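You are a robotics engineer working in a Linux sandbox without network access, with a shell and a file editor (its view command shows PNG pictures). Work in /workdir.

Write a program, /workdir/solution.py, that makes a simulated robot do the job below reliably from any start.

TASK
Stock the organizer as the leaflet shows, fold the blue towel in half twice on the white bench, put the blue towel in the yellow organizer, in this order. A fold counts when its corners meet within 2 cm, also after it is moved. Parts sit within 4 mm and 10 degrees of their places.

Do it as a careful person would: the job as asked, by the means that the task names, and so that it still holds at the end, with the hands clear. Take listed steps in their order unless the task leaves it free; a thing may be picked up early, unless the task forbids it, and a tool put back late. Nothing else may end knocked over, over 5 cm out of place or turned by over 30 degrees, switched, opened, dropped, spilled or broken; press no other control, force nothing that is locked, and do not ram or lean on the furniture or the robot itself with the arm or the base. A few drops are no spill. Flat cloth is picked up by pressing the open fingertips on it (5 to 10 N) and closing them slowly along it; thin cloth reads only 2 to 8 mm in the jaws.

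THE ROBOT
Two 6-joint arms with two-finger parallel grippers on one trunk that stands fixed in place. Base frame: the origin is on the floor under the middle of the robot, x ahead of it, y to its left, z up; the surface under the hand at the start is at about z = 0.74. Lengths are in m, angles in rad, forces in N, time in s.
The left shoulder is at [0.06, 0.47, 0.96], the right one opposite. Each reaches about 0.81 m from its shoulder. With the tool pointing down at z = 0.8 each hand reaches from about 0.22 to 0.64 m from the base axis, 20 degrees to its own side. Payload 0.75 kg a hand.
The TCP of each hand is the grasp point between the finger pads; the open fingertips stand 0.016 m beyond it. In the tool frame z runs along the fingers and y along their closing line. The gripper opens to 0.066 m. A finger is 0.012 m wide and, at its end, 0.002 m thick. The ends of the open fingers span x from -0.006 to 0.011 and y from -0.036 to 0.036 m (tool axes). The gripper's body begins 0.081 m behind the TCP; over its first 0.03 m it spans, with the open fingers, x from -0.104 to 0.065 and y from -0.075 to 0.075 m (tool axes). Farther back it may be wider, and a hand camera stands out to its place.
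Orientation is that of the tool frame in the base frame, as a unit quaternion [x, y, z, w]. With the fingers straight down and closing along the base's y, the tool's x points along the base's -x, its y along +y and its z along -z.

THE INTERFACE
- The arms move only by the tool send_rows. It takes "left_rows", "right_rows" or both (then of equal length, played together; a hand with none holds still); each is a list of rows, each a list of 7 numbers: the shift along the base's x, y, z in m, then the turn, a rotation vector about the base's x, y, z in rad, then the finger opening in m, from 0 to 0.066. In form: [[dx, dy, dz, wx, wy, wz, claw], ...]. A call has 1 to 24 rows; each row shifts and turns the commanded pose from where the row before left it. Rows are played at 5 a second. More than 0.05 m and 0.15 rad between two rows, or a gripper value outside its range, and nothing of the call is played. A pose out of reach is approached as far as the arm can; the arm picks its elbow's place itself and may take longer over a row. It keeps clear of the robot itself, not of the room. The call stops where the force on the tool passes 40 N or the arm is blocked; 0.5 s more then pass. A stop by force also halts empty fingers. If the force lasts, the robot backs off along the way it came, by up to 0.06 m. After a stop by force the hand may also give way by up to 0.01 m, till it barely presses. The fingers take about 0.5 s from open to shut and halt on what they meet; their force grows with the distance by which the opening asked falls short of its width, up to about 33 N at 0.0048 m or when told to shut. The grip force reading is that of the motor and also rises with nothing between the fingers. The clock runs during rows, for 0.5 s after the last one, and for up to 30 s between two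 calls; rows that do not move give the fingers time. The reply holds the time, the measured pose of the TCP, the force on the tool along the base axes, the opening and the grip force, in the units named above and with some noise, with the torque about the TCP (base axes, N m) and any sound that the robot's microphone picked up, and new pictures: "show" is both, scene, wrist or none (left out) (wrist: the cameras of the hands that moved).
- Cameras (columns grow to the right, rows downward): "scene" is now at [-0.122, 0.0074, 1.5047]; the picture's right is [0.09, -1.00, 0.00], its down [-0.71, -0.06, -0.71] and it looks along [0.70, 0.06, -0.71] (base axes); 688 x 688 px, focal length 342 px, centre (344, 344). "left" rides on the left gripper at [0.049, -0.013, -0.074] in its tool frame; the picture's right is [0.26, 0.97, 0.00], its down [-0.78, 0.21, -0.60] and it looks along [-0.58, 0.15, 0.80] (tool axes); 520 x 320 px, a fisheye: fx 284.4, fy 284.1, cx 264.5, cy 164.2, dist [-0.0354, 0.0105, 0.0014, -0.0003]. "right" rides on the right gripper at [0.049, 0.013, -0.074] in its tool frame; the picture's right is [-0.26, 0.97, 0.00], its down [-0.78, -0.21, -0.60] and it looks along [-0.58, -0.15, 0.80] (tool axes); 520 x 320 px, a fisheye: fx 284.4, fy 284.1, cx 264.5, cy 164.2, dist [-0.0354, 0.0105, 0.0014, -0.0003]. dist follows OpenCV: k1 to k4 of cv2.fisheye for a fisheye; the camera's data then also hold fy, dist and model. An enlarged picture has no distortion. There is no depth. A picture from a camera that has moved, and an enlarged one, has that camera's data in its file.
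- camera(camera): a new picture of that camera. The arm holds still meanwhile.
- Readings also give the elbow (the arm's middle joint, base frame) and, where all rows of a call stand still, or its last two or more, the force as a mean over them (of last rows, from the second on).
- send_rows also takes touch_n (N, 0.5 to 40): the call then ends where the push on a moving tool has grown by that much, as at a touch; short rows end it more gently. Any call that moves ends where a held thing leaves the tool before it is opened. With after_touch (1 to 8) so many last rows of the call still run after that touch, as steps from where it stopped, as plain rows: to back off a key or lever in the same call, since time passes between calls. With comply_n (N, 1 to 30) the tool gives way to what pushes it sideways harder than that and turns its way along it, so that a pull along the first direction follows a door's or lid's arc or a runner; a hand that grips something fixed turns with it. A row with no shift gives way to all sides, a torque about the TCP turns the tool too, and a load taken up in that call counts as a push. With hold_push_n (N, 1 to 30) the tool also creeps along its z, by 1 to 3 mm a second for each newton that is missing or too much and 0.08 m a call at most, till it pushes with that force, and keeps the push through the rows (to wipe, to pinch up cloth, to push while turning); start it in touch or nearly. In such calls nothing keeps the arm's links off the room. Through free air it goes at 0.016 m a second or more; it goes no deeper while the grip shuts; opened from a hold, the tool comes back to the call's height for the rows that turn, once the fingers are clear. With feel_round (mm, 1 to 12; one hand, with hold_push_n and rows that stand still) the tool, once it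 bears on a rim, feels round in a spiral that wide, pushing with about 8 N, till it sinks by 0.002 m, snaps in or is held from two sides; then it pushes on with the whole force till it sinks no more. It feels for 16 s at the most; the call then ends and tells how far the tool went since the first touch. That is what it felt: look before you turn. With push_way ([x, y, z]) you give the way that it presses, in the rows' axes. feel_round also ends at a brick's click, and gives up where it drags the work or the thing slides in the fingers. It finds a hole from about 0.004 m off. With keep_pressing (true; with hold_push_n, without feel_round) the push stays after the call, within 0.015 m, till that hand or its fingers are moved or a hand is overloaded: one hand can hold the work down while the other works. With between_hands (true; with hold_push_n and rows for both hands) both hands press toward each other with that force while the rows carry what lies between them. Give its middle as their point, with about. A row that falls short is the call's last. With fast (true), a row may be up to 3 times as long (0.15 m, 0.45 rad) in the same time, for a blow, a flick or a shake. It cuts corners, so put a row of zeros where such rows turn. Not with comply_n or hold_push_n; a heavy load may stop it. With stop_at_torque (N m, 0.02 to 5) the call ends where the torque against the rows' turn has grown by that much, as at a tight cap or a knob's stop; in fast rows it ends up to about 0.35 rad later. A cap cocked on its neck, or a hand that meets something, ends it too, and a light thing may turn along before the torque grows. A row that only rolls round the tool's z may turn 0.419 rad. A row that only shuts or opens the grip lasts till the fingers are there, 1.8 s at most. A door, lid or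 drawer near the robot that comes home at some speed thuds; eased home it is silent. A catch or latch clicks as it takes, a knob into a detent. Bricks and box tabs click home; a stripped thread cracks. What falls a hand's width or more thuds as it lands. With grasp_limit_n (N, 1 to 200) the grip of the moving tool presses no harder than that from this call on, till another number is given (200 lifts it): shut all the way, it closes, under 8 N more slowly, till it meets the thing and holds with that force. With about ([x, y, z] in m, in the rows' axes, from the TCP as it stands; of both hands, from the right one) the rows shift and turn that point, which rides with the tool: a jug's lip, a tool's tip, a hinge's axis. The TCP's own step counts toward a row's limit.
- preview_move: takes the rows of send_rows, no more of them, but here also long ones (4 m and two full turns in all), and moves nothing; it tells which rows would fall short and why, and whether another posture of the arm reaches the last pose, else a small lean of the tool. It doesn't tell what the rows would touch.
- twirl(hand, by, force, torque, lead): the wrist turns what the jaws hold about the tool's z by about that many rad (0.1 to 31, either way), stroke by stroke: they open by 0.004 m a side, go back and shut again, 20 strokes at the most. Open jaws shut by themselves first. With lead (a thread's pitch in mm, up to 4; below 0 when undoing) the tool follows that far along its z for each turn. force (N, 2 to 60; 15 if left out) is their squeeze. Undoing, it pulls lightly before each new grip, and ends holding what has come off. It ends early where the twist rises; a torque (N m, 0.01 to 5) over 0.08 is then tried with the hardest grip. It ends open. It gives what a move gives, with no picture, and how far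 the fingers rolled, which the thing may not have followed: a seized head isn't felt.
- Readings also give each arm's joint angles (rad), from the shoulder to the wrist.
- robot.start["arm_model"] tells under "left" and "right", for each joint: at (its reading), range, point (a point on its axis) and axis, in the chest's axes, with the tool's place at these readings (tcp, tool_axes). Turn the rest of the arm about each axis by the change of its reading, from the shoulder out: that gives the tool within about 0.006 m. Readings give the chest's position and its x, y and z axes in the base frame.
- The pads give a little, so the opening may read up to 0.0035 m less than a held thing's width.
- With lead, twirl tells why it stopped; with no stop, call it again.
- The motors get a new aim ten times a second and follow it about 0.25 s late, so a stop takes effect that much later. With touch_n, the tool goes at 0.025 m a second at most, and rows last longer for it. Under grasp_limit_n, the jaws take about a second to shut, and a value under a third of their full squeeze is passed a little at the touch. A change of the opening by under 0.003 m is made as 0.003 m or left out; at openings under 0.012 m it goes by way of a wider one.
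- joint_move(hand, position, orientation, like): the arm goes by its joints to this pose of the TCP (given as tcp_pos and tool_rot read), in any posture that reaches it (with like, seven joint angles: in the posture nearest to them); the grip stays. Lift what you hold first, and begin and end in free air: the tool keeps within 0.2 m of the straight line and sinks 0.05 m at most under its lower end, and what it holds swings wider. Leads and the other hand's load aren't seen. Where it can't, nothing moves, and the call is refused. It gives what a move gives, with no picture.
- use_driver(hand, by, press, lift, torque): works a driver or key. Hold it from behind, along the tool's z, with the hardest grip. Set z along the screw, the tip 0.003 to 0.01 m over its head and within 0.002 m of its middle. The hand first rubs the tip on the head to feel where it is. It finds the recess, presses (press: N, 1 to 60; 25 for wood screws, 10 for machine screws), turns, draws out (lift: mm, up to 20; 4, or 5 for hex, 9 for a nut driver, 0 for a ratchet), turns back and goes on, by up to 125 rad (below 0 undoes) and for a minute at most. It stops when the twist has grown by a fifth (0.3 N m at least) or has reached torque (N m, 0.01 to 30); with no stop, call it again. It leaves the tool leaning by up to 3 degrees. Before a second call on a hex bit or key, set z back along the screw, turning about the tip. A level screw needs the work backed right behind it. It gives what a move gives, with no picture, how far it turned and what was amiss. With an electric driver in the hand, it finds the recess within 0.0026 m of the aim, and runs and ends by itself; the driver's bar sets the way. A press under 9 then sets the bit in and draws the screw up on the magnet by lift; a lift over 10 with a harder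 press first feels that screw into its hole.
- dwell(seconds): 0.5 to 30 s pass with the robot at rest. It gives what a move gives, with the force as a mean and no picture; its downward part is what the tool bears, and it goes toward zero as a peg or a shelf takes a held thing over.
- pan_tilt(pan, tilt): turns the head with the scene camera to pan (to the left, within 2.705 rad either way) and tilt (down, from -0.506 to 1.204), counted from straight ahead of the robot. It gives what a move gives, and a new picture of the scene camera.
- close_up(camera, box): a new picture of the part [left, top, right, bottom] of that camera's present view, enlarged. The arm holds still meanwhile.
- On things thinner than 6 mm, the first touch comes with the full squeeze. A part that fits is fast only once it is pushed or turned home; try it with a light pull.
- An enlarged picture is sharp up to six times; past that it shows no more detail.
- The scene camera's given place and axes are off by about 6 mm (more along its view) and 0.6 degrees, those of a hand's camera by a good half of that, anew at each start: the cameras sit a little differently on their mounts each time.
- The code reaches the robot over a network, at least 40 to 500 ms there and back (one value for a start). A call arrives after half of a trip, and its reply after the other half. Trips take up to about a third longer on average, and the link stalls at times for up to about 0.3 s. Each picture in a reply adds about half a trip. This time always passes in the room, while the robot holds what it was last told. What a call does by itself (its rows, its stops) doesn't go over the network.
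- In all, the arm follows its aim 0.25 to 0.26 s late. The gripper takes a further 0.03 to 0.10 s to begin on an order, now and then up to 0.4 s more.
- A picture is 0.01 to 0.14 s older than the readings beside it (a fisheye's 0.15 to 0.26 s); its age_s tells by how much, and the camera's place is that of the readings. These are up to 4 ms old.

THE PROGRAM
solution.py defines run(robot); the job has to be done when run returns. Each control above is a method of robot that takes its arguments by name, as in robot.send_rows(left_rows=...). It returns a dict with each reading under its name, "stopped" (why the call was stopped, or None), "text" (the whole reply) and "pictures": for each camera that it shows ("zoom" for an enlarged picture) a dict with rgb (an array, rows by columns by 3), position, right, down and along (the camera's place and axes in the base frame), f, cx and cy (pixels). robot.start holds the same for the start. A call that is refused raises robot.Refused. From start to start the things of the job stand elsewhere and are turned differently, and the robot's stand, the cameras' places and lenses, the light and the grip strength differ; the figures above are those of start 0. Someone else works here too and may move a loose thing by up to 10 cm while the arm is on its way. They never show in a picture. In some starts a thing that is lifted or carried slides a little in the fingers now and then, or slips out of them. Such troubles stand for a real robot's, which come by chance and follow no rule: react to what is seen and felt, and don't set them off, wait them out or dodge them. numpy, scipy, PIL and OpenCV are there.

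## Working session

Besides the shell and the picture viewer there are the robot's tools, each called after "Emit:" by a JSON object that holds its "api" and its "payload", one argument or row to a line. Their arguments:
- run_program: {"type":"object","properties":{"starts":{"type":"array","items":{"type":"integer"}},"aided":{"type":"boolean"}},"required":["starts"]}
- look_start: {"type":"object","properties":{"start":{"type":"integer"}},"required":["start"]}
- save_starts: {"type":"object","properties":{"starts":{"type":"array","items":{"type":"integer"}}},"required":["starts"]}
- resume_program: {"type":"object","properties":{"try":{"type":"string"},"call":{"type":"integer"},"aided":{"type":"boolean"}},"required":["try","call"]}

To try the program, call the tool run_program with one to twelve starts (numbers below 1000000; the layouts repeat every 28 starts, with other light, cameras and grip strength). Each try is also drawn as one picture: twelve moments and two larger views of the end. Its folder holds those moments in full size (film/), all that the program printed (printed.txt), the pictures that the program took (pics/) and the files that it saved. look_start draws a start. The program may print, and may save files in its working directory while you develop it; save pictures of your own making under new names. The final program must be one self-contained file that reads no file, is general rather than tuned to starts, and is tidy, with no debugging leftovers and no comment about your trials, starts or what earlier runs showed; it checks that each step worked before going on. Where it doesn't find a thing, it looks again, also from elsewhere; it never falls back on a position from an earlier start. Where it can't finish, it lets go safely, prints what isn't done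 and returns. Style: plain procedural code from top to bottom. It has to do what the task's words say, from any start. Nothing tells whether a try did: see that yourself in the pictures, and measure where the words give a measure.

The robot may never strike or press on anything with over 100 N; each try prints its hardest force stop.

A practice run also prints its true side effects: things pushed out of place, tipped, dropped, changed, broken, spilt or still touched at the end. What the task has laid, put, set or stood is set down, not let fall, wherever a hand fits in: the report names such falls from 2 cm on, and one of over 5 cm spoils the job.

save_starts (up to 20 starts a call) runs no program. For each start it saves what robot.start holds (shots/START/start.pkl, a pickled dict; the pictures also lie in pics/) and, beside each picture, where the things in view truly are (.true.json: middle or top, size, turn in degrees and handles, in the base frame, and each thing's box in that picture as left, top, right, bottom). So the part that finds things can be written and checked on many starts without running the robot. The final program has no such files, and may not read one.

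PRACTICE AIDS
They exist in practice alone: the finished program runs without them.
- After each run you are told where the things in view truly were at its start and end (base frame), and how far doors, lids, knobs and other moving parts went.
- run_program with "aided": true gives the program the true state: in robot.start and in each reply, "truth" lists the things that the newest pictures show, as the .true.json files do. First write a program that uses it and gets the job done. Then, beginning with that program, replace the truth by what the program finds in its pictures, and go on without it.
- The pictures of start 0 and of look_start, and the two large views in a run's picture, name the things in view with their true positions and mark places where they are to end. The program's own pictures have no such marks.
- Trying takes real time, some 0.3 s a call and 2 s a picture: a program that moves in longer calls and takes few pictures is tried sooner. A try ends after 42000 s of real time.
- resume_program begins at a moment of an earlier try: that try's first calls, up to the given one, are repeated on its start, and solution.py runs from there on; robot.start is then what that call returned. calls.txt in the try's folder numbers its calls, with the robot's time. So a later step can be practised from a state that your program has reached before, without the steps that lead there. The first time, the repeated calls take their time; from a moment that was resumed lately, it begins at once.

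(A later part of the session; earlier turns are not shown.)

```bash
cd /workdir && cat dev/p6_fold.py
```

```text
# ---------------------------------------------------------------- folding the towel

INSET = {'left': 0.024, 'right': 0.016}      # how far from its sides the towel's end is held


def near_pair(corners):
    """The near corners of four."""
    edge = bearing(corners[3] - corners[0])
    return {hand: {'point': corners[k], 'inward': heading(edge - np.pi / 2 - SIDE[hand] * np.pi / 4)} for hand, k in (('left', 3), ('right', 0))}


def lies_as(outline, shares, leeway=1):
    """The corners of the towel and its sides' full lengths, if it lies flat with these shares of them ahead and across. Else None."""
    corners, missing, crooked = fit_sides(outline)
    log('   fit', shares, corners is not None and (mm(side_lengths(corners)), mm(missing), mm(crooked), mm(corners[0])))
    if crooked < 0.008 * leeway and missing.max() < 0.016 * leeway:
        for sides in (SIDES[::-1], SIDES):
            if np.abs(side_lengths(corners) - np.tile((sides * shares)[::-1], 2) - 0.002).max() < 0.013 * leeway:
                return corners, sides
    return None


def side_grip(hand, point, along):
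    """A hand's pinch just inside this point of the towel's side. Or None."""
    for yaw in bearing(-SIDE[hand] * along) + SIDE[hand] * np.array([0, 0.15, 0.3]):
        pose = level_tips(hand, at(point - 0.016 * SIDE[hand] * along, CLOTH + 0.001), yaw, 0, 0.95)
        if pose is not None:
            return {'pose': pose, 'yaw': yaw, 'lean': np.arcsin(pose[1][:2, 2] @ heading(yaw)), 'opening': 0.04, 'drift': (0, 0)}
    return None


def flat_half(outline, thrown):
    """If the towel's far half lies flat: the middles of its sides, its length and its breadth. Else None.
    Unless that end was thrown there, the whole towel must lie flat."""
    corners = outline_corners(outline)
    for pair in ({'right': right, 'left': left} for right in corners for left in corners if left is not right):
        length, breadth = SIDES[::-1] if edge_length(pair) < 0.309 else SIDES
        beyond = (outline - pair['right']['point']) @ frame_of(pair)[1] + length / 2 + 0.02
        if (abs(turn_for(pair)) > 0.5 or abs(edge_length(pair) - breadth + 0.002) > 0.012 or beyond.min() > 0.065 - length / 2
                or area_of(outline) < (0.87 if thrown else 0.95) * SIDES.prod()):
            continue
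        half = outline[beyond > 0]
        found, missing, crooked = fit_sides(np.vstack([half, half - 2 * beyond[beyond > 0, None] * frame_of(pair)[1]]))
        log('   half', mm(edge_length(pair)), mm(missing[1:3]), mm(crooked) if crooked < 1 else '', mm(np.ptp(beyond)))
        if crooked < 0.0065 and missing[1:3].max() < 0.011:
            for hand, point in (('right', found[1]), ('left', found[2])):
                side = outline[np.argmin(norm(outline - point + length / 2 * frame_of(pair)[1]))]
                pair[hand] = {'point': point + (length / 2 + 0.003) * unit(side - point)}
            return pair, length, breadth
    return None


def middle_grips(pair):
    grips = {hand: side_grip(hand, pair[hand]['point'], frame_of(pair)[0]) for hand in ARM}
    return grips if all(grips.values()) else None


def fold_first(robot, pair, length, breadth):
    """Lifts the towel by its middle line and lays both halves down toward the robot. Tells whether it did."""
    along = frame_of(pair)[0]
    for hand, camera in hover(robot, middle_grips(pair)).items():
        beyond = edge_in(camera, pair[hand]['point'], bearing(SIDE[hand] * along))
        pair[hand]['point'] += (beyond or 0) * SIDE[hand] * along
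        dump(camera, 'side_' + hand[0]); log('   side edge', hand, beyond and mm(beyond), mm(pair[hand]['point']))
    if not middle_grips(pair) or not close_on_cloth(robot, middle_grips(pair), 8, 0.006, 3):
        return False
    (x, y), width = fold_corner() + [0.12, breadth / 2], breadth - 0.022
    log('   middle', *[mm(tips(hand) - at(pair[hand]['point'], BENCH)) for hand in ARM], [round(float(ARM[hand]['lean']), 2) for hand in ARM], mm(span() - width))
    ends = {hand: tips(hand)[:2] + SIDE[hand] * along * (width - span()) / 2 for hand in ARM}
    if not lead_cloth(robot, {hand: [[*ends[hand], BENCH + z, bearing(-SIDE[hand] * along)] for z in (0.04, length / 2 + 0.022)]
                              for hand in ARM}, 0.025):
        drop_out(robot)
        return False
    peek(robot, 'hang0', at_=np.array([x, y, 0.85]), half=0.22)
    lead_edge(robot, [(x, length / 2 + 0.022)], width, y)
    lead_edge(robot, [(x, length / 2 + 0.022)], width, y, 0.3)
    if PAR.get('jiggle'): peek(robot, 'hangj', at_=np.array([x, y, 0.85]), half=0.22); lead_edge(robot, [(x + d, length / 2 + 0.03) for d in (0.025, -0.025, 0.025, -0.025, 0)], width, y, 0.05); robot.dwell(seconds=1)  #dev
    peek(robot, 'hang1', at_=np.array([x, y, 0.85]), half=0.22)
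    swing(robot, np.array([(-0.12, 0), (-0.08, -0.07), (-0.02, -0.14), (0.01, -0.16)]) * [1, length / SIDES[1]])
    peek(robot, 'landed', at_=np.array([x - 0.05, y, 0.76]), half=0.22)
    lead_edge(robot, [(x + 0.025, 0.012), (x + 0.05, 0.008)], width, y, 0.015)
    open_along(robot, np.array([1, 0]))
    leave_cloth(robot, list(ARM))
    TOWEL.update(middle=np.array([x - 0.03, y]), loose=np.pi)
    return True


def open_along(robot, way):
    """Opens both hands while they go on a little way, which leaves the cloth lying."""
    send(robot, {hand: [(share * at(0.012 * way, 0.004), DOWN) for share in (0, 0.2, 0.6, 1, 1)] for hand in ARM},
         {hand: [0.012, 0.035, 0.05, 0.05] for hand in ARM})


def curling(hand, point, inward, side, bite, roll, lean=0):
    """The grip on an edge: the finger on one side rests on the towel, the other comes up to it along the bench. Or None."""
    yaw, opening = bearing(inward) - side * np.pi / 2, bite + 0.014
    pose = level_tips(hand, at(point + (bite - opening / 2) * inward, CLOTH + 0.001), yaw, lean, 0.95)
    return pose and {'pose': rolled(pose, yaw, side * roll), 'yaw': yaw, 'lean': lean, 'opening': opening, 'drift': opening / 2 * inward}


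def end_grips(pair):
    """Both hands' grips for the folded towel's end between two corners, or None."""
    along, ahead = frame_of(pair)
    leans = {'left': np.interp(edge_length(pair), [0.14, 0.17], [0.33, 0.15]), 'right': 0.72}      # which keep the hands apart
    grips = {hand: curling(hand, corner['point'] - SIDE[hand] * INSET[hand] * along, ahead, SIDE[hand], 0.036, 0.054, leans[hand])
             for hand, corner in pair.items()}
    fine = all(grips[hand] and room_at(pair[hand]['point']) > 0.012 for hand in ARM)
    return grips if fine and hands_gap(grips['left']['pose'], grips['right']['pose']) > 0.012 else None


def lead_end(robot, frame, insets, stations, step=0.02):
    """Leads the held end through stations: the way ahead of a left corner (x, y, heading), the height and the hands' pitch.
    The hands keep to their insets from the left side."""
    return lead_cloth(robot, {hand: [[*on_organizer((x, -insets[k]), BENCH + z, frame), frame[2] - SIDE[hand] * np.pi / 2,
                                      ARM[hand]['lean'], pitch / (1 + k)] for x, z, pitch in stations]
                              for k, hand in enumerate(ARM)}, step)


def far_end(camera, guess, width):
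    """The far left corner (x, y, heading) of the half that lies, from its far edge and the sides next to it."""
    blue = is_blue(camera['rgb'])
    bare = ~blue & (cv2.GaussianBlur(camera['rgb'], (0, 0), 1).mean(2) > 0.45 * WHITE['scene'].mean())
    shades = cv2.GaussianBlur(np.dstack([blue, bare]).astype(np.float32), (0, 0), 2)
    marks = np.array([(0, -y, 1, 0, 1) for y in np.arange(0.004, width - 0.02, 0.004)]
                     + [(-x, y, 0, side, weight * (1.5 - x / 0.06)) for x in np.arange(0.004, 0.08, 0.004)
                        for y, side, weight in ((0, 1, 1), (-width, -1, 0.4))])

    def score(poses):
        inside, outside = (sample(camera, on_organizer(marks[:, :2] + way * marks[:, 2:4], CLOTH + 0.002, poses), shades)
                           for way in (-0.0025, 0.0025))
        return (inside[..., 0] * outside[..., 1]) @ marks[:, 4]

    steps = np.meshgrid(np.arange(-0.06, 0.061, 0.004), np.arange(-0.04, 0.041, 0.004), np.arange(-0.45, 0.46, 0.05))
    poses = guess + np.stack(steps, -1).reshape(-1, 3)
    pose, best = climb(score, poses[np.argmax(score(poses))], [0.002, 0.002, 0.025])
    log('   far end', mm(pose), '%.1f' % best, nearest_true(at(pose, CLOTH)))
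    return pose if best > 10 else guess.copy()


def iron(robot, corner):
    """Pins the folded towel with one finger and strokes out over its corner (x, y, heading) with the other."""
    yaw = corner[2] - np.pi / 2
    pose = level_tips('left', on_organizer((-0.044, -0.016), CLOTH + 0.006, corner), yaw)
    if pose is not None:
        grips = {'left': {'pose': rolled(pose, yaw, 0.06), 'yaw': yaw, 'opening': 0.008}}
        hover(robot, grips, None)
        press_down(robot, grips)
        rub(robot, {'left': (OPEN, 0.029 * heading(corner[2]))}, 4, 0.01)
        leave_cloth(robot, ['left'])


def fold_second(robot, pair, length, breadth):
    """Takes both layers by their near end and turns them over onto the far end, like a page.
    Returns the corner (x, y, heading) where they meet, or None."""
    camera = hover(robot, end_grips(pair))['left']
    seen = corner_in(camera, pair['left'])
    dump(camera, 'over_l'); log('   over', seen is not None and (mm(seen - pair['left']['point']), nearest_true(at(seen, CLOTH))))
    pair['left']['point'] = pair['left']['point'] if seen is None else seen
    if not end_grips(pair) or not close_on_cloth(robot, end_grips(pair), 10, 0.006):
        return None
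    back, insets = length - 0.055, (pair['left']['point'] - tips('left')[:2]) @ frame_of(pair)[0] - 0.002 + np.array([0, span() + 0.003])
    log('   insets', mm(insets), mm(hands_gap(tcp('left'), tcp('right'))))
    guess = np.array([max(TOP['edges'][0] + length / 2 + 0.015, 0.245 + back), tips('left')[1] + insets[0], -0.03])
    held = lead_end(robot, guess, insets, [(tips('left')[0] - guess[0] - 0.015, 0.04, -0.1), (-back, 0.085, 0)])
    camera = scene_zoom(robot, on_organizer((-0.05, -0.07), CLOTH + 0.02, guess), 0.17); dump(camera, 'up_s')
    corner = far_end(camera, guess, breadth)
    tell(robot, corner, 'held', ['left'])
    if not held or not lead_end(robot, corner, insets, [(0.01 - length / 2, 0.088, 0.1), (-0.09, 0.06, 0.25), (-0.06, 0.037, 0.3)]):
        lead_end(robot, guess, insets, [(-back, 0.08, 0), (-back, 0.02, 0)])
        let_go(robot, list(ARM), 0.05)
        return None
    for short, z in ((0.038, 0.025), (0.03, 0.016)):
        camera = hand_view(robot, 'left'); dump(camera, 'near_l')
        seen = corner_in(camera, {'point': corner[:2], 'inward': -heading(corner[2] + np.pi / 4)})
        log('   corner', seen is not None and (mm(seen - corner[:2]), nearest_true(at(seen, CLOTH))))
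        corner[:2] = corner[:2] if seen is None else seen
        lead_end(robot, corner, insets, [(-short, z, 0.3)], 0.013)
    tell(robot, corner, 'low2', ['left'])
    open_along(robot, heading(corner[2]))
    lead_end(robot, corner, insets, [(-0.012, 0.016, 0), (0.024, 0.014, 0)], 0.013)
    leave_cloth(robot, list(ARM))
    TOWEL.update(middle=on_organizer((-length / 4, -breadth / 2), 0, corner)[:2], loose=corner[2] + np.pi / 4)
    return corner


def fold_again(robot, corners, length):
    """Turns the folded towel so that its open side faces left, and folds it from its near end. Returns as fold_second."""
    axis = bearing(corners[3] + corners[2] - corners[0] - corners[1])
    for _ in range(4):
        if abs(axis) > 0.3 or end_grips(near_pair(corners)) is None:
            if not wheel(robot, corners.mean(0), axis, 0.1, fold_corner() + [length / 2, 0.09], -axis - 0.05):
                return None
            TOWEL['loose'] = np.pi / 2
        else:
            corner = fold_second(robot, near_pair(corners), length, edge_length(near_pair(corners)) - 0.002)
            if corner is not None:
                return corner
        found = lies_as(look_at_towel(robot), [1, 0.5], 1.3)
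        snap('turned'); log('  TURNED', true_gaps(), found is not None)
        if found is None:
            break
        corners = found[0]
        axis = bearing(corners[1] + corners[2] - corners[0] - corners[3])
    return None


def open_towel(robot, outline, state):
    """Does one thing toward laying the towel flat: spreads it from two corners, pulls it in, drags it by a corner or shakes it out."""
    (score, pair), folded = best_pair(outline), TOWEL['loose'] is not None
    enough = 0.28 * 0.7 ** len(state['drags']) * np.interp(area_of(outline) / SIDES.prod(), [0.55, 0.8], [1, 0.3])
    state['tries'] += 1
    if score < 0.28 and np.sum(outline[:, 0] < TOP['edges'][0] + 0.012) > 12 and state['pulls'] < 2:
        snap('pull %.2f' % score)
        state['pulls'] += 1
        if pull_in(robot, outline):
            return
    drag = plan_drag(outline, state['drags']) if score < enough and not folded else None
    if state['tries'] > 7 + 3 * (score > 0.4) or (drag is None and score < 0.06):
        snap('shake %.2f' % score)
        shake_out(robot, outline)
        state.update(drags=[], tries=0, pulls=0, way=1)
    elif drag is not None:
        snap('drag %.2f' % score, [(drag['corner']['point'], drag['end'])])
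        if not drag_towel(robot, drag):
            return
        state['drags'] = [(rot_z(drag['turn'])[:2, :2] @ way, 0.6 * weight) for way, weight in state['drags'] + [(-unit(drag['body']), 1.6)]]
        state['way'] = 1
    else:
        snap('pair %.2f' % score, [(pair['right']['point'], pair['left']['point'])])
        if not spread_towel(robot, pair, take_top_corner if folded or (PAR.get('pinch') and score > 0.5) else take_corner, state['way']):
            return
        state.update(drags=[], pulls=0, way=-state['way'])
    TOWEL['missed'].clear()


def fold_towel(robot):
    """Opens the heap and folds the towel twice. Tells whether the folds came out right."""
    state, failed = {'drags': [], 'tries': 0, 'pulls': 0, 'way': 1}, False
    for _ in range(60):
        outline = look_at_towel(robot)
        log('LOOK', 'area %.2f' % (area_of(outline) / SIDES.prod()))
        flat = flat_half(outline, state['way'] < 0)
        if flat is None or middle_grips(flat[0]) is None or failed:
            failed = False
            open_towel(robot, outline, state)
            continue
        snap('fold')
        if not fold_first(robot, *flat):
            failed = True
            continue
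        state.update(tries=0, way=1)
        half = lies_as(look_at_towel(robot), [0.5, 1], 1.3)
        snap('F1'); log('FOLD1', true_gaps(), half is not None); corner_dumps(robot, 'F1c')
        if half is not None: inspect(robot, half[0][3], -np.pi / 4, 'F1l', ['left']); inspect(robot, half[0][0], np.pi / 4, 'F1r', ['right'])  #dev
        if half is not None and pair_gap() > 0.021: continue  #dev
        corner = half and fold_again(robot, half[0], flat[2])
        if corner is not None:
            quarter = lies_as(look_at_towel(robot), [0.5, 0.5])
            snap('F2'); log('FOLD2', spread4(), true_gaps(), quarter is not None); corner_dumps(robot, 'F2c')
            inspect(robot, corner[:2], corner[2] - 3 * np.pi / 4, 'F2', ['left'], True)  #dev
            iron(robot, corner)
            quarter = lies_as(look_at_towel(robot), [0.5, 0.5])
            snap('F2i'); log('IRONED', spread4(), true_gaps(), quarter is not None); corner_dumps(robot, 'F2ic')
            inspect(robot, corner[:2], corner[2] - 3 * np.pi / 4, 'F2i', ['left'], True)  #dev
            if quarter is not None:
                return True
    return False


# ---------------------------------------------------------------- putting the towel away

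TRAY, HALF_TRAY = np.array([0.055, 0]), np.array([0.106, 0.123])


def tray_entry():
    """The heading over the tray's nearest free wall, and how far that wall is from the tray's middle."""
    walls = ((-np.pi / 2, HALF_TRAY[1]), (np.pi, HALF_TRAY[0]), (np.pi / 2, HALF_TRAY[1]))
    return min(((wrap(ORGANIZER['pose'][2] + way), half) for way, half in walls), key=lambda wall: abs(wall[0] + np.pi / 2))


def turn_to(robot, outline, front, goal, place):
    """Shoves the folded towel to a place, with the side that faces the heading front toward the heading goal.
    Returns its outline and that side's heading."""
    for _ in range(3):
        middle, _, _, angle = box_of(outline)
        front += wrap(4 * (angle - front)) / 4
        turn = wrap(goal - front)
        if abs(turn) < 0.22 and norm(place - middle) < 0.035:
            break
        if not any(shove(robot, middle, middle + share * (place - middle), turn) for share in (1, 0.7, 0.4, 0)):
            shove(robot, middle, place, 0)
            turn = 0
        outline, front = look_at_towel(robot), front + turn
        log('  TURNED', true_gaps(), box_of(outline))
    return outline, front + wrap(4 * (box_of(outline)[3] - front)) / 4


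def crease_grip(point, front, bite=0.02):
    return curling('right', point, -heading(front), 1, bite, 0.2)


def take_crease(robot, outline, front):
    """Takes the folded towel by the very edge of the crease that faces this heading. Tells whether it holds it."""
    middle, way = box_of(outline)[0], heading(front)
    point = middle + ((outline - middle) @ way)[np.abs(cross(way, outline - middle)) < 0.01].max() * way
    for bite in (0.02, 0.027):
        grip = crease_grip(point, front, bite)
        beyond = grip and edge_in(hover(robot, {'right': grip})['right'], point, front, CLOTH + 0.005)
        log('   crease', beyond)
        point = point + (beyond or 0) * way
        grip = crease_grip(point, front, bite)
        if beyond is not None and grip and close_on_cloth(robot, {'right': grip}, 8, 0.006):
            return True
    return False


def draw_into_tray(robot, depth):
    """Draws the held towel, which is so deep, over the wall into the tray and lets go."""
    (entry, half), tray = tray_entry(), on_organizer(TRAY + [0.012, 0], 0)[:2]
    peek(robot, 'T1', ['right'])
    end = min(depth / 2 - 0.01, half - 0.045)
    stations = ((-half - 0.027, 0.8), (-0.05, 0.8), (end, 0.78), (end, FLOOR + 0.014))
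    lead_cloth(robot, {'right': [[*tips('right')[:2], 0.785, ARM['right']['yaw']]]
                       + [[*(tray + along * heading(entry)), z, entry + np.pi / 2] for along, z in stations]}, 0.02)
    peek(robot, 'T3', ['right'])
    let_go(robot, ['right'], 0.036)
    TOWEL.update(middle=tray, loose=entry - 3 * np.pi / 4)


def beyond_tray(outline):
    """How far the outline reaches over the tray's walls."""
    return (np.abs(in_organizer(outline) - TRAY) - HALF_TRAY).max()


def put_towel_in(robot):
    """Puts the folded towel, whose last crease faces the robot, in the tray. Tells whether it lies within the walls."""
    front, outline = np.pi, look_at_towel(robot)
    for _ in range(6):
        (entry, half), tray, middle = tray_entry(), on_organizer(TRAY, 0)[:2], box_of(outline)[0]
        if beyond_tray(outline) < 0.006:
            return True
        if beyond_tray(middle[None]) < -0.03:
            shove(robot, middle, tray, 0, FLOOR + 0.002)
        else:
            if organizer_gap(outline).min() > -0.02:
                place = tray - (half + 0.125) * heading(entry)
                while crease_grip(place + 0.11 * heading(entry) + [0.02, 0.02], entry) is None and place[0] > 0.4:
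                    place = place - [0.01, 0]
                outline, front = turn_to(robot, outline, front, entry, place)
                snap('staged')
                TOWEL['loose'] = front - 3 * np.pi / 4
            front += wrap(4 * (box_of(outline)[3] - front)) / 4
            if take_crease(robot, outline, front):
                draw_into_tray(robot, np.ptp(outline @ heading(front)))
        outline = look_at_towel(robot)
        snap('T', mid=(0.52, -0.15)); log('PUT', true_gaps(), box_of(outline), mm(beyond_tray(outline)))
    return beyond_tray(outline) < 0.006
```

Emit:
{"api": "run_program", "payload": {
  "starts": [0,1,2,3,4,6,7,8,9,13,21,23],
  "aided": true
}}

```text
start 0: the program ran to its end; ended at 1109 s after 537 calls; force stops 2, the hardest at 40 N; side effects: shop towel is still touched; picture: runs/082_start0/film.png
truly, at the start (base frame, m): yellow organizer middle [0.462, 0.026, 0.755], turned -81.0 degrees; brass pipe nipple middle [0.318, -0.196, 0.759], turned -177.0 degrees; brass pipe nipple middle [0.632, -0.241, 0.765], turned 127.0 degrees; brass pipe nipple middle [0.553, -0.187, 0.772], turned 106.0 degrees; brass pipe nipple middle [0.576, -0.286, 0.778], turned -31.0 degrees; brass pipe nipple middle [0.661, -0.173, 0.784], turned -54.0 degrees; brass pipe nipple middle [0.438, -0.279, 0.791], turned -87.0 degrees; black pipe nipple middle [0.552, -0.35, 0.759], turned -84.0 degrees; black pipe nipple middle [0.343, -0.355, 0.765], turned -179.0 degrees; black pipe nipple middle [0.451, -0.177, 0.772], turned -65.0 degrees; black pipe nipple middle [0.296, -0.277, 0.778], turned 66.0 degrees; black pipe nipple middle [0.35, -0.257, 0.784], turned 119.0 degrees; black pipe nipple middle [0.504, -0.215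, 0.791], turned 176.0 degrees; blue towel middle [0.475, 0.37, 0.755], its own corners [[0.439, 0.372, 0.741], [0.402, 0.289, 0.764], [0.508, 0.244, 0.741], [0.585, 0.468, 0.741]], 36% lying open; white bench top [0.595, 0.215, 0.74], turned -90.0 degrees; yellow organizer top [0.516, 0.034, 0.744], turned -81.0 degrees
truly, at the end (base frame, m): yellow organizer middle [0.507, -0.238, 0.755], turned -81.0 degrees; brass pipe nipple middle [0.318, -0.196, 0.759], turned -177.0 degrees; brass pipe nipple middle [0.652, -0.355, 0.765], turned 125.0 degrees; brass pipe nipple middle [0.579, -0.367, 0.772], turned 90.0 degrees; brass pipe nipple middle [0.6, -0.363, 0.778], turned -7.0 degrees; brass pipe nipple middle [0.696, -0.347, 0.784], turned -38.0 degrees; brass pipe nipple middle [0.455, -0.387, 0.791], turned -92.0 degrees; black pipe nipple middle [0.556, -0.373, 0.759], turned -81.0 degrees; black pipe nipple middle [0.341, -0.357, 0.765], turned 179.0 degrees; black pipe nipple middle [0.487, -0.384, 0.772], turned -67.0 degrees; black pipe nipple middle [0.296, -0.277, 0.778], turned 66.0 degrees; black pipe nipple middle [0.374, -0.403, 0.784], turned 116.0 degrees; black pipe nipple middle [0.531, -0.377, 0.791], turned 177.0 degrees; blue towel middle [0.449, 0.377, 0.742], its own corners [[0.409, 0.587, 0.751], [0.604, 0.46, 0.768], [0.44, 0.191, 0.741], [0.27, 0.319, 0.763]], 86% lying open; white bench top [0.595, 0.215, 0.74], turned -90.0 degrees; yellow organizer top [0.561, -0.229, 0.744], turned -81.0 degrees

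start 1: the program ran to its end; ended at 1111 s after 562 calls; force stops 0; side effects: shop towel is still touched; picture: runs/082_start1/film.png
truly, at the start (base frame, m): yellow organizer middle [0.446, -0.05, 0.755], turned -85.0 degrees; brass pipe nipple middle [0.336, -0.472, 0.759], turned 51.0 degrees; brass pipe nipple middle [0.516, -0.472, 0.765], turned -138.0 degrees; brass pipe nipple middle [0.331, -0.346, 0.772], turned -148.0 degrees; brass pipe nipple middle [0.554, -0.382, 0.778], turned -109.0 degrees; brass pipe nipple middle [0.467, -0.331, 0.784], turned -79.0 degrees; brass pipe nipple middle [0.523, -0.337, 0.791], turned -104.0 degrees; black pipe nipple middle [0.323, -0.417, 0.759], turned 140.0 degrees; black pipe nipple middle [0.461, -0.405, 0.765], turned -107.0 degrees; black pipe nipple middle [0.614, -0.409, 0.772], turned -130.0 degrees; black pipe nipple middle [0.602, -0.286, 0.778], turned -171.0 degrees; black pipe nipple middle [0.404, -0.255, 0.784], turned 164.0 degrees; black pipe nipple middle [0.399, -0.379, 0.791], turned -154.0 degrees; blue towel middle [0.504, 0.28, 0.757], its own corners [[0.467, 0.289, 0.741], [0.41, 0.219, 0.771], [0.48, 0.223, 0.769], [0.613, 0.371, 0.741]], 29% lying open; white bench top [0.595, 0.115, 0.74], turned -90.0 degrees; yellow organizer top [0.501, -0.045, 0.744], turned -85.0 degrees
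truly, at the end (base frame, m): yellow organizer middle [0.464, -0.23, 0.755], turned -84.0 degrees; brass pipe nipple middle [0.336, -0.472, 0.759], turned 51.0 degrees; brass pipe nipple middle [0.516, -0.472, 0.765], turned -138.0 degrees; brass pipe nipple middle [0.335, -0.383, 0.772], turned -147.0 degrees; brass pipe nipple middle [0.471, -0.368, 0.784], turned -75.0 degrees; brass pipe nipple middle [0.526, -0.362, 0.791], turned -104.0 degrees; black pipe nipple middle [0.323, -0.417, 0.759], turned 140.0 degrees; black pipe nipple middle [0.614, -0.409, 0.772], turned -130.0 degrees; black pipe nipple middle [0.612, -0.356, 0.778], turned -168.0 degrees; black pipe nipple middle [0.421, -0.376, 0.784], turned 175.0 degrees; black pipe nipple middle [0.396, -0.384, 0.791], turned -158.0 degrees; blue towel middle [0.281, 0.169, 0.972], its own corners [[0.251, 0.032, 1.034], [0.256, 0.017, 0.887], [0.283, 0.309, 0.816], [0.282, 0.337, 1.063]], 15% lying open; white bench top [0.595, 0.115, 0.74], turned -90.0 degrees; yellow organizer top [0.519, -0.224, 0.744], turned -84.0 degrees

start 2: the program ran to its end; ended at 1107 s after 583 calls; force stops 0; side effects: none; picture: runs/082_start2/film.png
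truly, at the start (base frame, m): yellow organizer middle [0.496, -0.048, 0.755], turned -92.0 degrees; brass pipe nipple middle [0.428, -0.571, 0.759], turned -101.0 degrees; brass pipe nipple middle [0.574, -0.489, 0.765], turned -70.0 degrees; brass pipe nipple middle [0.501, -0.33, 0.772], turned 42.0 degrees; brass pipe nipple middle [0.412, -0.303, 0.778], turned -93.0 degrees; brass pipe nipple middle [0.498, -0.497, 0.784], turned -75.0 degrees; brass pipe nipple middle [0.469, -0.414, 0.791], turned -71.0 degrees; black pipe nipple middle [0.575, -0.31, 0.759], turned -9.0 degrees; black pipe nipple middle [0.295, -0.163, 0.765], turned -162.0 degrees; black pipe nipple middle [0.402, -0.382, 0.772], turned 151.0 degrees; black pipe nipple middle [0.494, -0.55, 0.778], turned 115.0 degrees; black pipe nipple middle [0.408, -0.444, 0.784], turned 148.0 degrees; black pipe nipple middle [0.682, -0.489, 0.791], turned -122.0 degrees; blue towel middle [0.528, 0.185, 0.757], its own corners [[0.49, 0.174, 0.741], [0.49, 0.097, 0.776], [0.531, 0.08, 0.779], [0.66, 0.287, 0.741]], 37% lying open; white bench top [0.595, 0.015, 0.74], turned -90.0 degrees; yellow organizer top [0.551, -0.05, 0.744], turned -92.0 degrees
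truly, at the end (base frame, m): yellow organizer middle [0.5, -0.223, 0.755], turned -87.0 degrees; brass pipe nipple middle [0.428, -0.571, 0.759], turned -101.0 degrees; brass pipe nipple middle [0.574, -0.489, 0.765], turned -70.0 degrees; brass pipe nipple middle [0.503, -0.361, 0.772], turned 38.0 degrees; brass pipe nipple middle [0.417, -0.366, 0.778], turned -98.0 degrees; brass pipe nipple middle [0.498, -0.497, 0.784], turned -75.0 degrees; brass pipe nipple middle [0.469, -0.414, 0.791], turned -71.0 degrees; black pipe nipple middle [0.581, -0.359, 0.759], turned -11.0 degrees; black pipe nipple middle [0.295, -0.163, 0.765], turned -162.0 degrees; black pipe nipple middle [0.401, -0.383, 0.772], turned 150.0 degrees; black pipe nipple middle [0.494, -0.55, 0.778], turned 115.0 degrees; black pipe nipple middle [0.408, -0.444, 0.784], turned 148.0 degrees; black pipe nipple middle [0.682, -0.489, 0.791], turned -122.0 degrees; blue towel middle [0.447, 0.087, 0.744], its own corners [[0.52, 0.157, 0.762], [0.415, 0.079, 0.756], [0.531, 0.16, 0.741], [0.521, 0.156, 0.742]], 26% lying open; white bench top [0.595, 0.015, 0.74], turned -90.0 degrees; yellow organizer top [0.555, -0.219, 0.744], turned -87.0 degrees

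start 3: the program ran to its end; ended at 1107 s after 562 calls; force stops 0; side effects: shop towel is still touched; picture: runs/082_start3/film.png
truly, at the start (base frame, m): yellow organizer middle [0.454, 0.026, 0.755], turned -97.0 degrees; brass pipe nipple middle [0.612, -0.342, 0.759], turned -51.0 degrees; brass pipe nipple middle [0.526, -0.206, 0.765], turned -89.0 degrees; brass pipe nipple middle [0.437, -0.463, 0.772], turned 41.0 degrees; brass pipe nipple middle [0.469, -0.266, 0.778], turned -14.0 degrees; brass pipe nipple middle [0.562, -0.349, 0.784], turned -77.0 degrees; brass pipe nipple middle [0.322, -0.283, 0.791], turned -83.0 degrees; black pipe nipple middle [0.282, -0.424, 0.759], turned -104.0 degrees; black pipe nipple middle [0.622, -0.466, 0.765], turned -30.0 degrees; black pipe nipple middle [0.497, -0.489, 0.772], turned 43.0 degrees; black pipe nipple middle [0.578, -0.289, 0.778], turned 92.0 degrees; black pipe nipple middle [0.479, -0.374, 0.784], turned -3.0 degrees; black pipe nipple middle [0.708, -0.415, 0.791], turned 74.0 degrees; blue towel middle [0.442, 0.368, 0.759], its own corners [[0.412, 0.346, 0.741], [0.407, 0.279, 0.771], [0.415, 0.29, 0.766], [0.477, 0.482, 0.741]], 27% lying open; white bench top [0.595, 0.115, 0.74], turned -90.0 degrees; yellow organizer top [0.508, 0.019, 0.744], turned -97.0 degrees
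truly, at the end (base frame, m): yellow organizer middle [0.444, -0.218, 0.755], turned -90.0 degrees; brass pipe nipple middle [0.528, -0.356, 0.765], turned -111.0 degrees; brass pipe nipple middle [0.437, -0.463, 0.772], turned 41.0 degrees; brass pipe nipple middle [0.469, -0.356, 0.778], turned -27.0 degrees; brass pipe nipple middle [0.559, -0.356, 0.784], turned -80.0 degrees; brass pipe nipple middle [0.324, -0.357, 0.791], turned -78.0 degrees; black pipe nipple middle [0.282, -0.424, 0.759], turned -104.0 degrees; black pipe nipple middle [0.622, -0.466, 0.765], turned -30.0 degrees; black pipe nipple middle [0.497, -0.489, 0.772], turned 43.0 degrees; black pipe nipple middle [0.583, -0.359, 0.778], turned 96.0 degrees; black pipe nipple middle [0.48, -0.377, 0.784], turned -3.0 degrees; black pipe nipple middle [0.708, -0.415, 0.791], turned 74.0 degrees; blue towel middle [0.385, 0.547, 0.746], its own corners [[0.452, 0.353, 0.746], [0.301, 0.579, 0.75], [0.321, 0.722, 0.747], [0.31, 0.442, 0.741]], 48% lying open; white bench top [0.595, 0.115, 0.74], turned -90.0 degrees; yellow organizer top [0.499, -0.218, 0.744], turned -90.0 degrees; aerator middle [0.405, 0.985, 0.749], turned -90.0 degrees

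start 4: the program ran to its end; ended at 1112 s after 539 calls; force stops 0; side effects: none; picture: runs/082_start4/film.png
truly, at the start (base frame, m): yellow organizer middle [0.461, -0.116, 0.755], turned -77.0 degrees; brass pipe nipple middle [0.355, -0.426, 0.759], turned -150.0 degrees; brass pipe nipple middle [0.473, -0.485, 0.765], turned -69.0 degrees; brass pipe nipple middle [0.483, -0.543, 0.772], turned 27.0 degrees; brass pipe nipple middle [0.467, -0.326, 0.778], turned -135.0 degrees; brass pipe nipple middle [0.417, -0.4, 0.784], turned -84.0 degrees; brass pipe nipple middle [0.46, -0.404, 0.791], turned -114.0 degrees; black pipe nipple middle [0.606, -0.369, 0.759], turned -52.0 degrees; black pipe nipple middle [0.307, -0.377, 0.765], turned 61.0 degrees; black pipe nipple middle [0.297, -0.431, 0.772], turned -125.0 degrees; black pipe nipple middle [0.533, -0.572, 0.778], turned -158.0 degrees; black pipe nipple middle [0.301, -0.547, 0.784], turned -127.0 degrees; black pipe nipple middle [0.285, -0.485, 0.791], turned -60.0 degrees; blue towel middle [0.546, 0.248, 0.757], its own corners [[0.511, 0.255, 0.741], [0.455, 0.204, 0.759], [0.48, 0.204, 0.758], [0.665, 0.303, 0.741]], 30% lying open; white bench top [0.595, 0.015, 0.74], turned -90.0 degrees; yellow organizer top [0.515, -0.103, 0.744], turned -77.0 degrees
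truly, at the end (base frame, m): yellow organizer middle [0.47, -0.216, 0.755], turned -88.0 degrees; brass pipe nipple middle [0.355, -0.426, 0.759], turned -150.0 degrees; black pipe nipple middle [0.606, -0.369, 0.759], turned -52.0 degrees; black pipe nipple middle [0.307, -0.377, 0.765], turned 61.0 degrees; black pipe nipple middle [0.297, -0.431, 0.772], turned -125.0 degrees; black pipe nipple middle [0.301, -0.547, 0.784], turned -127.0 degrees; black pipe nipple middle [0.285, -0.485, 0.791], turned -60.0 degrees; blue towel middle [0.48, 0.136, 0.742], its own corners [[0.328, -0.027, 0.741], [0.593, -0.005, 0.752], [0.633, 0.295, 0.749], [0.346, 0.293, 0.741]], 99% lying open; white bench top [0.595, 0.015, 0.74], turned -90.0 degrees; yellow organizer top [0.525, -0.214, 0.744], turned -88.0 degrees; aerator middle [0.405, 0.885, 0.749], turned -90.0 degrees

start 6: the program ran to its end; ended at 1109 s after 541 calls; force stops 1, the hardest at 40 N; side effects: none; picture: runs/082_start6/film.png
truly, at the start (base frame, m): yellow organizer middle [0.545, 0.011, 0.755], turned 4.0 degrees; brass pipe nipple middle [0.48, -0.306, 0.759], turned -107.0 degrees; brass pipe nipple middle [0.571, -0.476, 0.765], turned 33.0 degrees; brass pipe nipple middle [0.42, -0.244, 0.772], turned 158.0 degrees; brass pipe nipple middle [0.664, -0.391, 0.778], turned -115.0 degrees; brass pipe nipple middle [0.544, -0.302, 0.784], turned -59.0 degrees; brass pipe nipple middle [0.573, -0.247, 0.791], turned -77.0 degrees; black pipe nipple middle [0.694, -0.209, 0.759], turned 169.0 degrees; black pipe nipple middle [0.39, -0.454, 0.765], turned 31.0 degrees; black pipe nipple middle [0.612, -0.393, 0.772], turned -93.0 degrees; black pipe nipple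 middle [0.657, -0.459, 0.778], turned -100.0 degrees; black pipe nipple middle [0.497, -0.37, 0.784], turned 50.0 degrees; black pipe nipple middle [0.487, -0.462, 0.791], turned -159.0 degrees; blue towel middle [0.6, 0.361, 0.758], its own corners [[0.577, 0.347, 0.741], [0.552, 0.28, 0.76], [0.653, 0.236, 0.741], [0.686, 0.464, 0.741]], 31% lying open; white bench top [0.695, 0.115, 0.74], turned -90.0 degrees; yellow organizer top [0.541, 0.066, 0.744], turned 4.0 degrees
truly, at the end (base frame, m): yellow organizer middle [0.565, -0.216, 0.755], turned 11.0 degrees; brass pipe nipple middle [0.485, -0.41, 0.759], turned -134.0 degrees; brass pipe nipple middle [0.571, -0.476, 0.765], turned 33.0 degrees; brass pipe nipple middle [0.42, -0.244, 0.772], turned 158.0 degrees; brass pipe nipple middle [0.664, -0.391, 0.778], turned -115.0 degrees; brass pipe nipple middle [0.561, -0.396, 0.784], turned -61.0 degrees; brass pipe nipple middle [0.594, -0.389, 0.791], turned -68.0 degrees; black pipe nipple middle [0.722, -0.367, 0.759], turned 165.0 degrees; black pipe nipple middle [0.39, -0.454, 0.765], turned 31.0 degrees; black pipe nipple middle [0.616, -0.398, 0.772], turned -89.0 degrees; black pipe nipple middle [0.657, -0.459, 0.778], turned -100.0 degrees; black pipe nipple middle [0.509, -0.408, 0.784], turned 66.0 degrees; black pipe nipple middle [0.487, -0.462, 0.791], turned -159.0 degrees; blue towel middle [0.483, 0.31, 0.758], its own corners [[0.587, 0.342, 0.743], [0.485, 0.369, 0.743], [0.439, 0.259, 0.75], [0.448, 0.331, 0.741]], 20% lying open; white bench top [0.695, 0.115, 0.74], turned -90.0 degrees; yellow organizer top [0.555, -0.162, 0.744], turned 11.0 degrees

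start 7: the program ran to its end; ended at 1107 s after 598 calls; force stops 0; side effects: none; picture: runs/082_start7/film.png
truly, at the start (base frame, m): yellow organizer middle [0.514, 0.013, 0.755], turned -59.0 degrees; brass pipe nipple middle [0.39, -0.431, 0.759], turned -79.0 degrees; brass pipe nipple middle [0.627, -0.418, 0.765], turned -92.0 degrees; brass pipe nipple middle [0.658, -0.353, 0.772], turned 11.0 degrees; brass pipe nipple middle [0.317, -0.402, 0.778], turned -113.0 degrees; brass pipe nipple middle [0.546, -0.348, 0.784], turned -71.0 degrees; brass pipe nipple middle [0.603, -0.295, 0.791], turned -93.0 degrees; black pipe nipple middle [0.33, -0.281, 0.759], turned -46.0 degrees; black pipe nipple middle [0.455, -0.307, 0.765], turned 80.0 degrees; black pipe nipple middle [0.506, -0.253, 0.772], turned -53.0 degrees; black pipe nipple middle [0.413, -0.247, 0.778], turned 46.0 degrees; black pipe nipple middle [0.685, -0.255, 0.784], turned 71.0 degrees; black pipe nipple middle [0.376, -0.366, 0.791], turned -1.0 degrees; blue towel middle [0.542, 0.415, 0.759], its own corners [[0.508, 0.411, 0.741], [0.472, 0.345, 0.779], [0.486, 0.354, 0.769], [0.66, 0.499, 0.741]], 28% lying open; white bench top [0.645, 0.165, 0.74], turned -90.0 degrees; yellow organizer top [0.561, 0.041, 0.744], turned -59.0 degrees
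truly, at the end (base frame, m): yellow organizer middle [0.57, -0.197, 0.755], turned -80.0 degrees; brass pipe nipple middle [0.39, -0.431, 0.759], turned -79.0 degrees; brass pipe nipple middle [0.627, -0.418, 0.765], turned -92.0 degrees; brass pipe nipple middle [0.658, -0.353, 0.772], turned 11.0 degrees; brass pipe nipple middle [0.317, -0.402, 0.778], turned -113.0 degrees; brass pipe nipple middle [0.546, -0.348, 0.784], turned -71.0 degrees; brass pipe nipple middle [0.608, -0.33, 0.791], turned -91.0 degrees; black pipe nipple middle [0.33, -0.281, 0.759], turned -46.0 degrees; black pipe nipple middle [0.463, -0.36, 0.765], turned 84.0 degrees; black pipe nipple middle [0.52, -0.349, 0.772], turned -46.0 degrees; black pipe nipple middle [0.4, -0.258, 0.778], turned 34.0 degrees; black pipe nipple middle [0.696, -0.317, 0.784], turned 67.0 degrees; black pipe nipple middle [0.376, -0.366, 0.791], turned -1.0 degrees; blue towel middle [0.572, 0.307, 0.749], its own corners [[0.614, 0.496, 0.741], [0.518, 0.379, 0.751], [0.543, 0.083, 0.748], [0.512, 0.344, 0.747]], 45% lying open; white bench top [0.645, 0.165, 0.74], turned -90.0 degrees; yellow organizer top [0.624, -0.187, 0.744], turned -80.0 degrees

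start 8: the program ran to its end; ended at 1112 s after 538 calls; force stops 0; side effects: shop towel is still touched; picture: runs/082_start8/film.png
truly, at the start (base frame, m): yellow organizer middle [0.463, 0.069, 0.755], turned -90.0 degrees; brass pipe nipple middle [0.351, -0.344, 0.759], turned -5.0 degrees; brass pipe nipple middle [0.392, -0.268, 0.765], turned 15.0 degrees; brass pipe nipple middle [0.575, -0.324, 0.772], turned -14.0 degrees; brass pipe nipple middle [0.585, -0.185, 0.778], turned -59.0 degrees; brass pipe nipple middle [0.66, -0.266, 0.784], turned -92.0 degrees; brass pipe nipple middle [0.402, -0.135, 0.791], turned -70.0 degrees; black pipe nipple middle [0.542, -0.383, 0.759], turned -26.0 degrees; black pipe nipple middle [0.44, -0.207, 0.765], turned 59.0 degrees; black pipe nipple middle [0.319, -0.215, 0.772], turned -148.0 degrees; black pipe nipple middle [0.31, -0.29, 0.778], turned -125.0 degrees; black pipe nipple middle [0.387, -0.215, 0.784], turned 111.0 degrees; black pipe nipple middle [0.578, -0.233, 0.791], turned -139.0 degrees; blue towel middle [0.55, 0.379, 0.755], its own corners [[0.518, 0.353, 0.741], [0.513, 0.286, 0.771], [0.61, 0.261, 0.741], [0.599, 0.508, 0.741]], 34% lying open; white bench top [0.595, 0.215, 0.74], turned -90.0 degrees; yellow organizer top [0.518, 0.069, 0.744], turned -90.0 degrees
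truly, at the end (base frame, m): yellow organizer middle [0.468, -0.223, 0.755], turned -90.0 degrees; brass pipe nipple middle [0.352, -0.363, 0.759], turned -7.0 degrees; brass pipe nipple middle [0.398, -0.362, 0.765], turned 25.0 degrees; brass pipe nipple middle [0.578, -0.386, 0.772], turned -7.0 degrees; brass pipe nipple middle [0.6, -0.361, 0.778], turned -38.0 degrees; brass pipe nipple middle [0.66, -0.266, 0.784], turned -92.0 degrees; brass pipe nipple middle [0.419, -0.362, 0.791], turned -73.0 degrees; black pipe nipple middle [0.542, -0.383, 0.759], turned -26.0 degrees; black pipe nipple middle [0.443, -0.365, 0.765], turned 55.0 degrees; black pipe nipple middle [0.328, -0.366, 0.772], turned -139.0 degrees; black pipe nipple middle [0.298, -0.364, 0.778], turned -167.0 degrees; black pipe nipple middle [0.375, -0.365, 0.784], turned 91.0 degrees; black pipe nipple middle [0.574, -0.363, 0.791], turned -168.0 degrees; blue towel middle [0.418, 0.087, 1.002], its own corners [[0.404, 0.042, 1.22], [0.384, 0.087, 0.954], [0.459, 0.032, 0.808], [0.39, 0.086, 0.907]], 11% lying open; white bench top [0.595, 0.215, 0.74], turned -90.0 degrees; yellow organizer top [0.523, -0.223, 0.744], turned -90.0 degrees

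start 9: the program ran to its end; ended at 1109 s after 512 calls; force stops 2, the hardest at 40 N; side effects: none; picture: runs/082_start9/film.png
truly, at the start (base frame, m): yellow organizer middle [0.57, 0.001, 0.755], turned -18.0 degrees; brass pipe nipple middle [0.788, -0.383, 0.759], turned -65.0 degrees; brass pipe nipple middle [0.569, -0.362, 0.765], turned 12.0 degrees; brass pipe nipple middle [0.57, -0.409, 0.772], turned -169.0 degrees; brass pipe nipple middle [0.44, -0.252, 0.778], turned 138.0 degrees; brass pipe nipple middle [0.658, -0.392, 0.784], turned -126.0 degrees; brass pipe nipple middle [0.497, -0.302, 0.791], turned -124.0 degrees; black pipe nipple middle [0.505, -0.496, 0.759], turned -163.0 degrees; black pipe nipple middle [0.493, -0.236, 0.765], turned 21.0 degrees; black pipe nipple middle [0.426, -0.348, 0.772], turned -81.0 degrees; black pipe nipple middle [0.725, -0.25, 0.778], turned 43.0 degrees; black pipe nipple middle [0.658, -0.45, 0.784], turned 101.0 degrees; black pipe nipple middle [0.617, -0.306, 0.791], turned -48.0 degrees; blue towel middle [0.629, 0.343, 0.758], its own corners [[0.595, 0.339, 0.741], [0.569, 0.258, 0.757], [0.699, 0.232, 0.741], [0.683, 0.446, 0.741]], 30% lying open; white bench top [0.695, 0.115, 0.74], turned -90.0 degrees; yellow organizer top [0.588, 0.053, 0.744], turned -18.0 degrees
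truly, at the end (base frame, m): yellow organizer middle [0.525, -0.294, 0.755], turned 18.0 degrees; brass pipe nipple middle [0.788, -0.383, 0.759], turned -65.0 degrees; brass pipe nipple middle [0.601, -0.453, 0.765], turned -13.0 degrees; brass pipe nipple middle [0.581, -0.46, 0.772], turned 167.0 degrees; brass pipe nipple middle [0.475, -0.494, 0.778], turned 104.0 degrees; brass pipe nipple middle [0.672, -0.43, 0.784], turned -137.0 degrees; brass pipe nipple middle [0.536, -0.474, 0.791], turned -138.0 degrees; black pipe nipple middle [0.506, -0.51, 0.759], turned -173.0 degrees; black pipe nipple middle [0.512, -0.485, 0.765], turned -38.0 degrees; black pipe nipple middle [0.448, -0.502, 0.772], turned -139.0 degrees; black pipe nipple middle [0.725, -0.25, 0.778], turned 43.0 degrees; black pipe nipple middle [0.663, -0.457, 0.784], turned 108.0 degrees; black pipe nipple middle [0.64, -0.443, 0.791], turned -73.0 degrees; blue towel middle [0.566, 0.154, 0.742], its own corners [[0.416, 0.309, 0.753], [0.692, 0.306, 0.746], [0.71, -0.008, 0.741], [0.421, -0.009, 0.749]], 94% lying open; white bench top [0.695, 0.115, 0.74], turned -90.0 degrees; yellow organizer top [0.508, -0.241, 0.744], turned 18.0 degrees

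start 13: the program ran to its end; ended at 1108 s after 493 calls; force stops 1, the hardest at 43 N; side effects: shop towel is still touched; picture: runs/082_start13/film.png
truly, at the start (base frame, m): yellow organizer middle [0.549, 0.05, 0.755], turned -84.0 degrees; brass pipe nipple middle [0.365, -0.392, 0.759], turned 3.0 degrees; brass pipe nipple middle [0.513, -0.13, 0.765], turned 133.0 degrees; brass pipe nipple middle [0.49, -0.4, 0.772], turned 91.0 degrees; brass pipe nipple middle [0.671, -0.443, 0.778], turned -31.0 degrees; brass pipe nipple middle [0.747, -0.384, 0.784], turned -51.0 degrees; brass pipe nipple middle [0.493, -0.27, 0.791], turned -124.0 degrees; black pipe nipple middle [0.406, -0.346, 0.759], turned -92.0 degrees; black pipe nipple middle [0.545, -0.246, 0.765], turned -73.0 degrees; black pipe nipple middle [0.44, -0.393, 0.772], turned 69.0 degrees; black pipe nipple middle [0.525, -0.454, 0.778], turned -175.0 degrees; black pipe nipple middle [0.716, -0.496, 0.784], turned 145.0 degrees; black pipe nipple middle [0.569, -0.393, 0.791], turned 28.0 degrees; blue towel middle [0.618, 0.348, 0.758], its own corners [[0.585, 0.332, 0.741], [0.546, 0.269, 0.761], [0.642, 0.233, 0.741], [0.716, 0.42, 0.741]], 31% lying open; white bench top [0.695, 0.115, 0.74], turned -90.0 degrees; yellow organizer top [0.604, 0.056, 0.744], turned -84.0 degrees
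truly, at the end (base frame, m): yellow organizer middle [0.592, -0.257, 0.755], turned -71.0 degrees; brass pipe nipple middle [0.365, -0.392, 0.759], turned 3.0 degrees; brass pipe nipple middle [0.559, -0.415, 0.765], turned 75.0 degrees; brass pipe nipple middle [0.504, -0.435, 0.772], turned 95.0 degrees; brass pipe nipple middle [0.671, -0.443, 0.778], turned -31.0 degrees; brass pipe nipple middle [0.747, -0.384, 0.784], turned -51.0 degrees; brass pipe nipple middle [0.53, -0.425, 0.791], turned -147.0 degrees; black pipe nipple middle [0.406, -0.346, 0.759], turned -92.0 degrees; black pipe nipple middle [0.597, -0.405, 0.765], turned -84.0 degrees; black pipe nipple middle [0.44, -0.393, 0.772], turned 69.0 degrees; black pipe nipple middle [0.525, -0.454, 0.778], turned -175.0 degrees; black pipe nipple middle [0.716, -0.496, 0.784], turned 145.0 degrees; black pipe nipple middle [0.58, -0.425, 0.791], turned 33.0 degrees; blue towel middle [0.515, 0.071, 0.75], its own corners [[0.642, 0.23, 0.748], [0.485, 0.07, 0.741], [0.47, 0.021, 0.741], [0.411, 0.096, 0.751]], 31% lying open; white bench top [0.695, 0.115, 0.74], turned -90.0 degrees; yellow organizer top [0.644, -0.239, 0.744], turned -71.0 degrees

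start 21: the program ran to its end; ended at 1107 s after 590 calls; force stops 0; side effects: nip brass on the floor; nip brass on the floor; picture: runs/082_start21/film.png
truly, at the start (base frame, m): yellow organizer middle [0.551, 0.069, 0.755], turned -87.0 degrees; brass pipe nipple middle [0.459, -0.17, 0.759], turned 138.0 degrees; brass pipe nipple middle [0.537, -0.349, 0.765], turned 120.0 degrees; brass pipe nipple middle [0.504, -0.218, 0.772], turned 123.0 degrees; brass pipe nipple middle [0.396, -0.277, 0.778], turned 5.0 degrees; brass pipe nipple middle [0.624, -0.3, 0.784], turned -90.0 degrees; brass pipe nipple middle [0.6, -0.208, 0.791], turned -80.0 degrees; black pipe nipple middle [0.713, -0.266, 0.759], turned 172.0 degrees; black pipe nipple middle [0.656, -0.213, 0.765], turned -73.0 degrees; black pipe nipple middle [0.634, -0.15, 0.772], turned 49.0 degrees; black pipe nipple middle [0.603, -0.356, 0.778], turned -128.0 degrees; black pipe nipple middle [0.496, -0.281, 0.784], turned -35.0 degrees; black pipe nipple middle [0.436, -0.335, 0.791], turned 64.0 degrees; blue towel middle [0.541, 0.403, 0.767], its own corners [[0.524, 0.402, 0.741], [0.476, 0.335, 0.762], [0.484, 0.338, 0.763], [0.579, 0.498, 0.741]], 19% lying open; white bench top [0.695, 0.215, 0.74], turned -90.0 degrees; yellow organizer top [0.606, 0.073, 0.744], turned -87.0 degrees
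truly, at the end (base frame, m): yellow organizer middle [0.59, -0.272, 0.755], turned -64.0 degrees; brass pipe nipple middle [0.584, -0.429, 0.765], turned 126.0 degrees; brass pipe nipple middle [0.396, -0.277, 0.778], turned 5.0 degrees; brass pipe nipple middle [0.661, -0.391, 0.784], turned -98.0 degrees; brass pipe nipple middle [0.642, -0.4, 0.791], turned -122.0 degrees; black pipe nipple middle [0.741, -0.354, 0.759], turned 145.0 degrees; black pipe nipple middle [0.706, -0.371, 0.765], turned -78.0 degrees; black pipe nipple middle [0.683, -0.383, 0.772], turned 22.0 degrees; black pipe nipple middle [0.622, -0.413, 0.778], turned -151.0 degrees; blue towel middle [0.5, 0.108, 0.744], its own corners [[0.586, 0.203, 0.741], [0.385, 0.261, 0.753], [0.346, -0.041, 0.752], [0.626, -0.056, 0.752]], 85% lying open; white bench top [0.695, 0.215, 0.74], turned -90.0 degrees; yellow organizer top [0.639, -0.247, 0.744], turned -64.0 degrees

start 23: the program ran to its end; ended at 1109 s after 594 calls; force stops 1, the hardest at 40 N; side effects: shop towel is still touched; picture: runs/082_start23/film.png
truly, at the start (base frame, m): yellow organizer middle [0.513, -0.088, 0.755], turned -9.0 degrees; brass pipe nipple middle [0.446, -0.528, 0.759], turned -12.0 degrees; brass pipe nipple middle [0.487, -0.492, 0.765], turned 7.0 degrees; brass pipe nipple middle [0.614, -0.506, 0.772], turned 166.0 degrees; brass pipe nipple middle [0.395, -0.448, 0.778], turned -91.0 degrees; brass pipe nipple middle [0.507, -0.45, 0.784], turned -54.0 degrees; brass pipe nipple middle [0.435, -0.374, 0.791], turned -74.0 degrees; black pipe nipple middle [0.63, -0.369, 0.759], turned -26.0 degrees; black pipe nipple middle [0.539, -0.572, 0.765], turned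 89.0 degrees; black pipe nipple middle [0.557, -0.481, 0.772], turned -109.0 degrees; black pipe nipple middle [0.474, -0.584, 0.778], turned 1.0 degrees; black pipe nipple middle [0.297, -0.368, 0.784], turned -14.0 degrees; black pipe nipple middle [0.375, -0.304, 0.791], turned -94.0 degrees; blue towel middle [0.504, 0.175, 0.758], its own corners [[0.471, 0.185, 0.741], [0.41, 0.114, 0.774], [0.471, 0.126, 0.769], [0.606, 0.26, 0.741]], 29% lying open; white bench top [0.595, 0.015, 0.74], turned -90.0 degrees; yellow organizer top [0.522, -0.033, 0.744], turned -9.0 degrees
truly, at the end (base frame, m): yellow organizer middle [0.495, -0.252, 0.755], turned 6.0 degrees; brass pipe nipple middle [0.446, -0.528, 0.759], turned -12.0 degrees; brass pipe nipple middle [0.487, -0.492, 0.765], turned 7.0 degrees; brass pipe nipple middle [0.507, -0.45, 0.784], turned -54.0 degrees; brass pipe nipple middle [0.441, -0.434, 0.791], turned -77.0 degrees; black pipe nipple middle [0.638, -0.416, 0.759], turned -30.0 degrees; black pipe nipple middle [0.539, -0.572, 0.765], turned 89.0 degrees; black pipe nipple middle [0.474, -0.584, 0.778], turned 1.0 degrees; black pipe nipple middle [0.297, -0.368, 0.784], turned -14.0 degrees; black pipe nipple middle [0.371, -0.428, 0.791], turned -131.0 degrees; blue towel middle [0.413, 0.16, 0.858], its own corners [[0.424, 0.312, 0.78], [0.433, 0.029, 0.793], [0.408, 0.01, 0.78], [0.416, 0.295, 0.787]], 8% lying open; white bench top [0.595, 0.015, 0.74], turned -90.0 degrees; yellow organizer top [0.489, -0.198, 0.744], turned 6.0 degrees; leaflet middle [0.803, -0.138, 0.873], turned -92.0 degrees
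```

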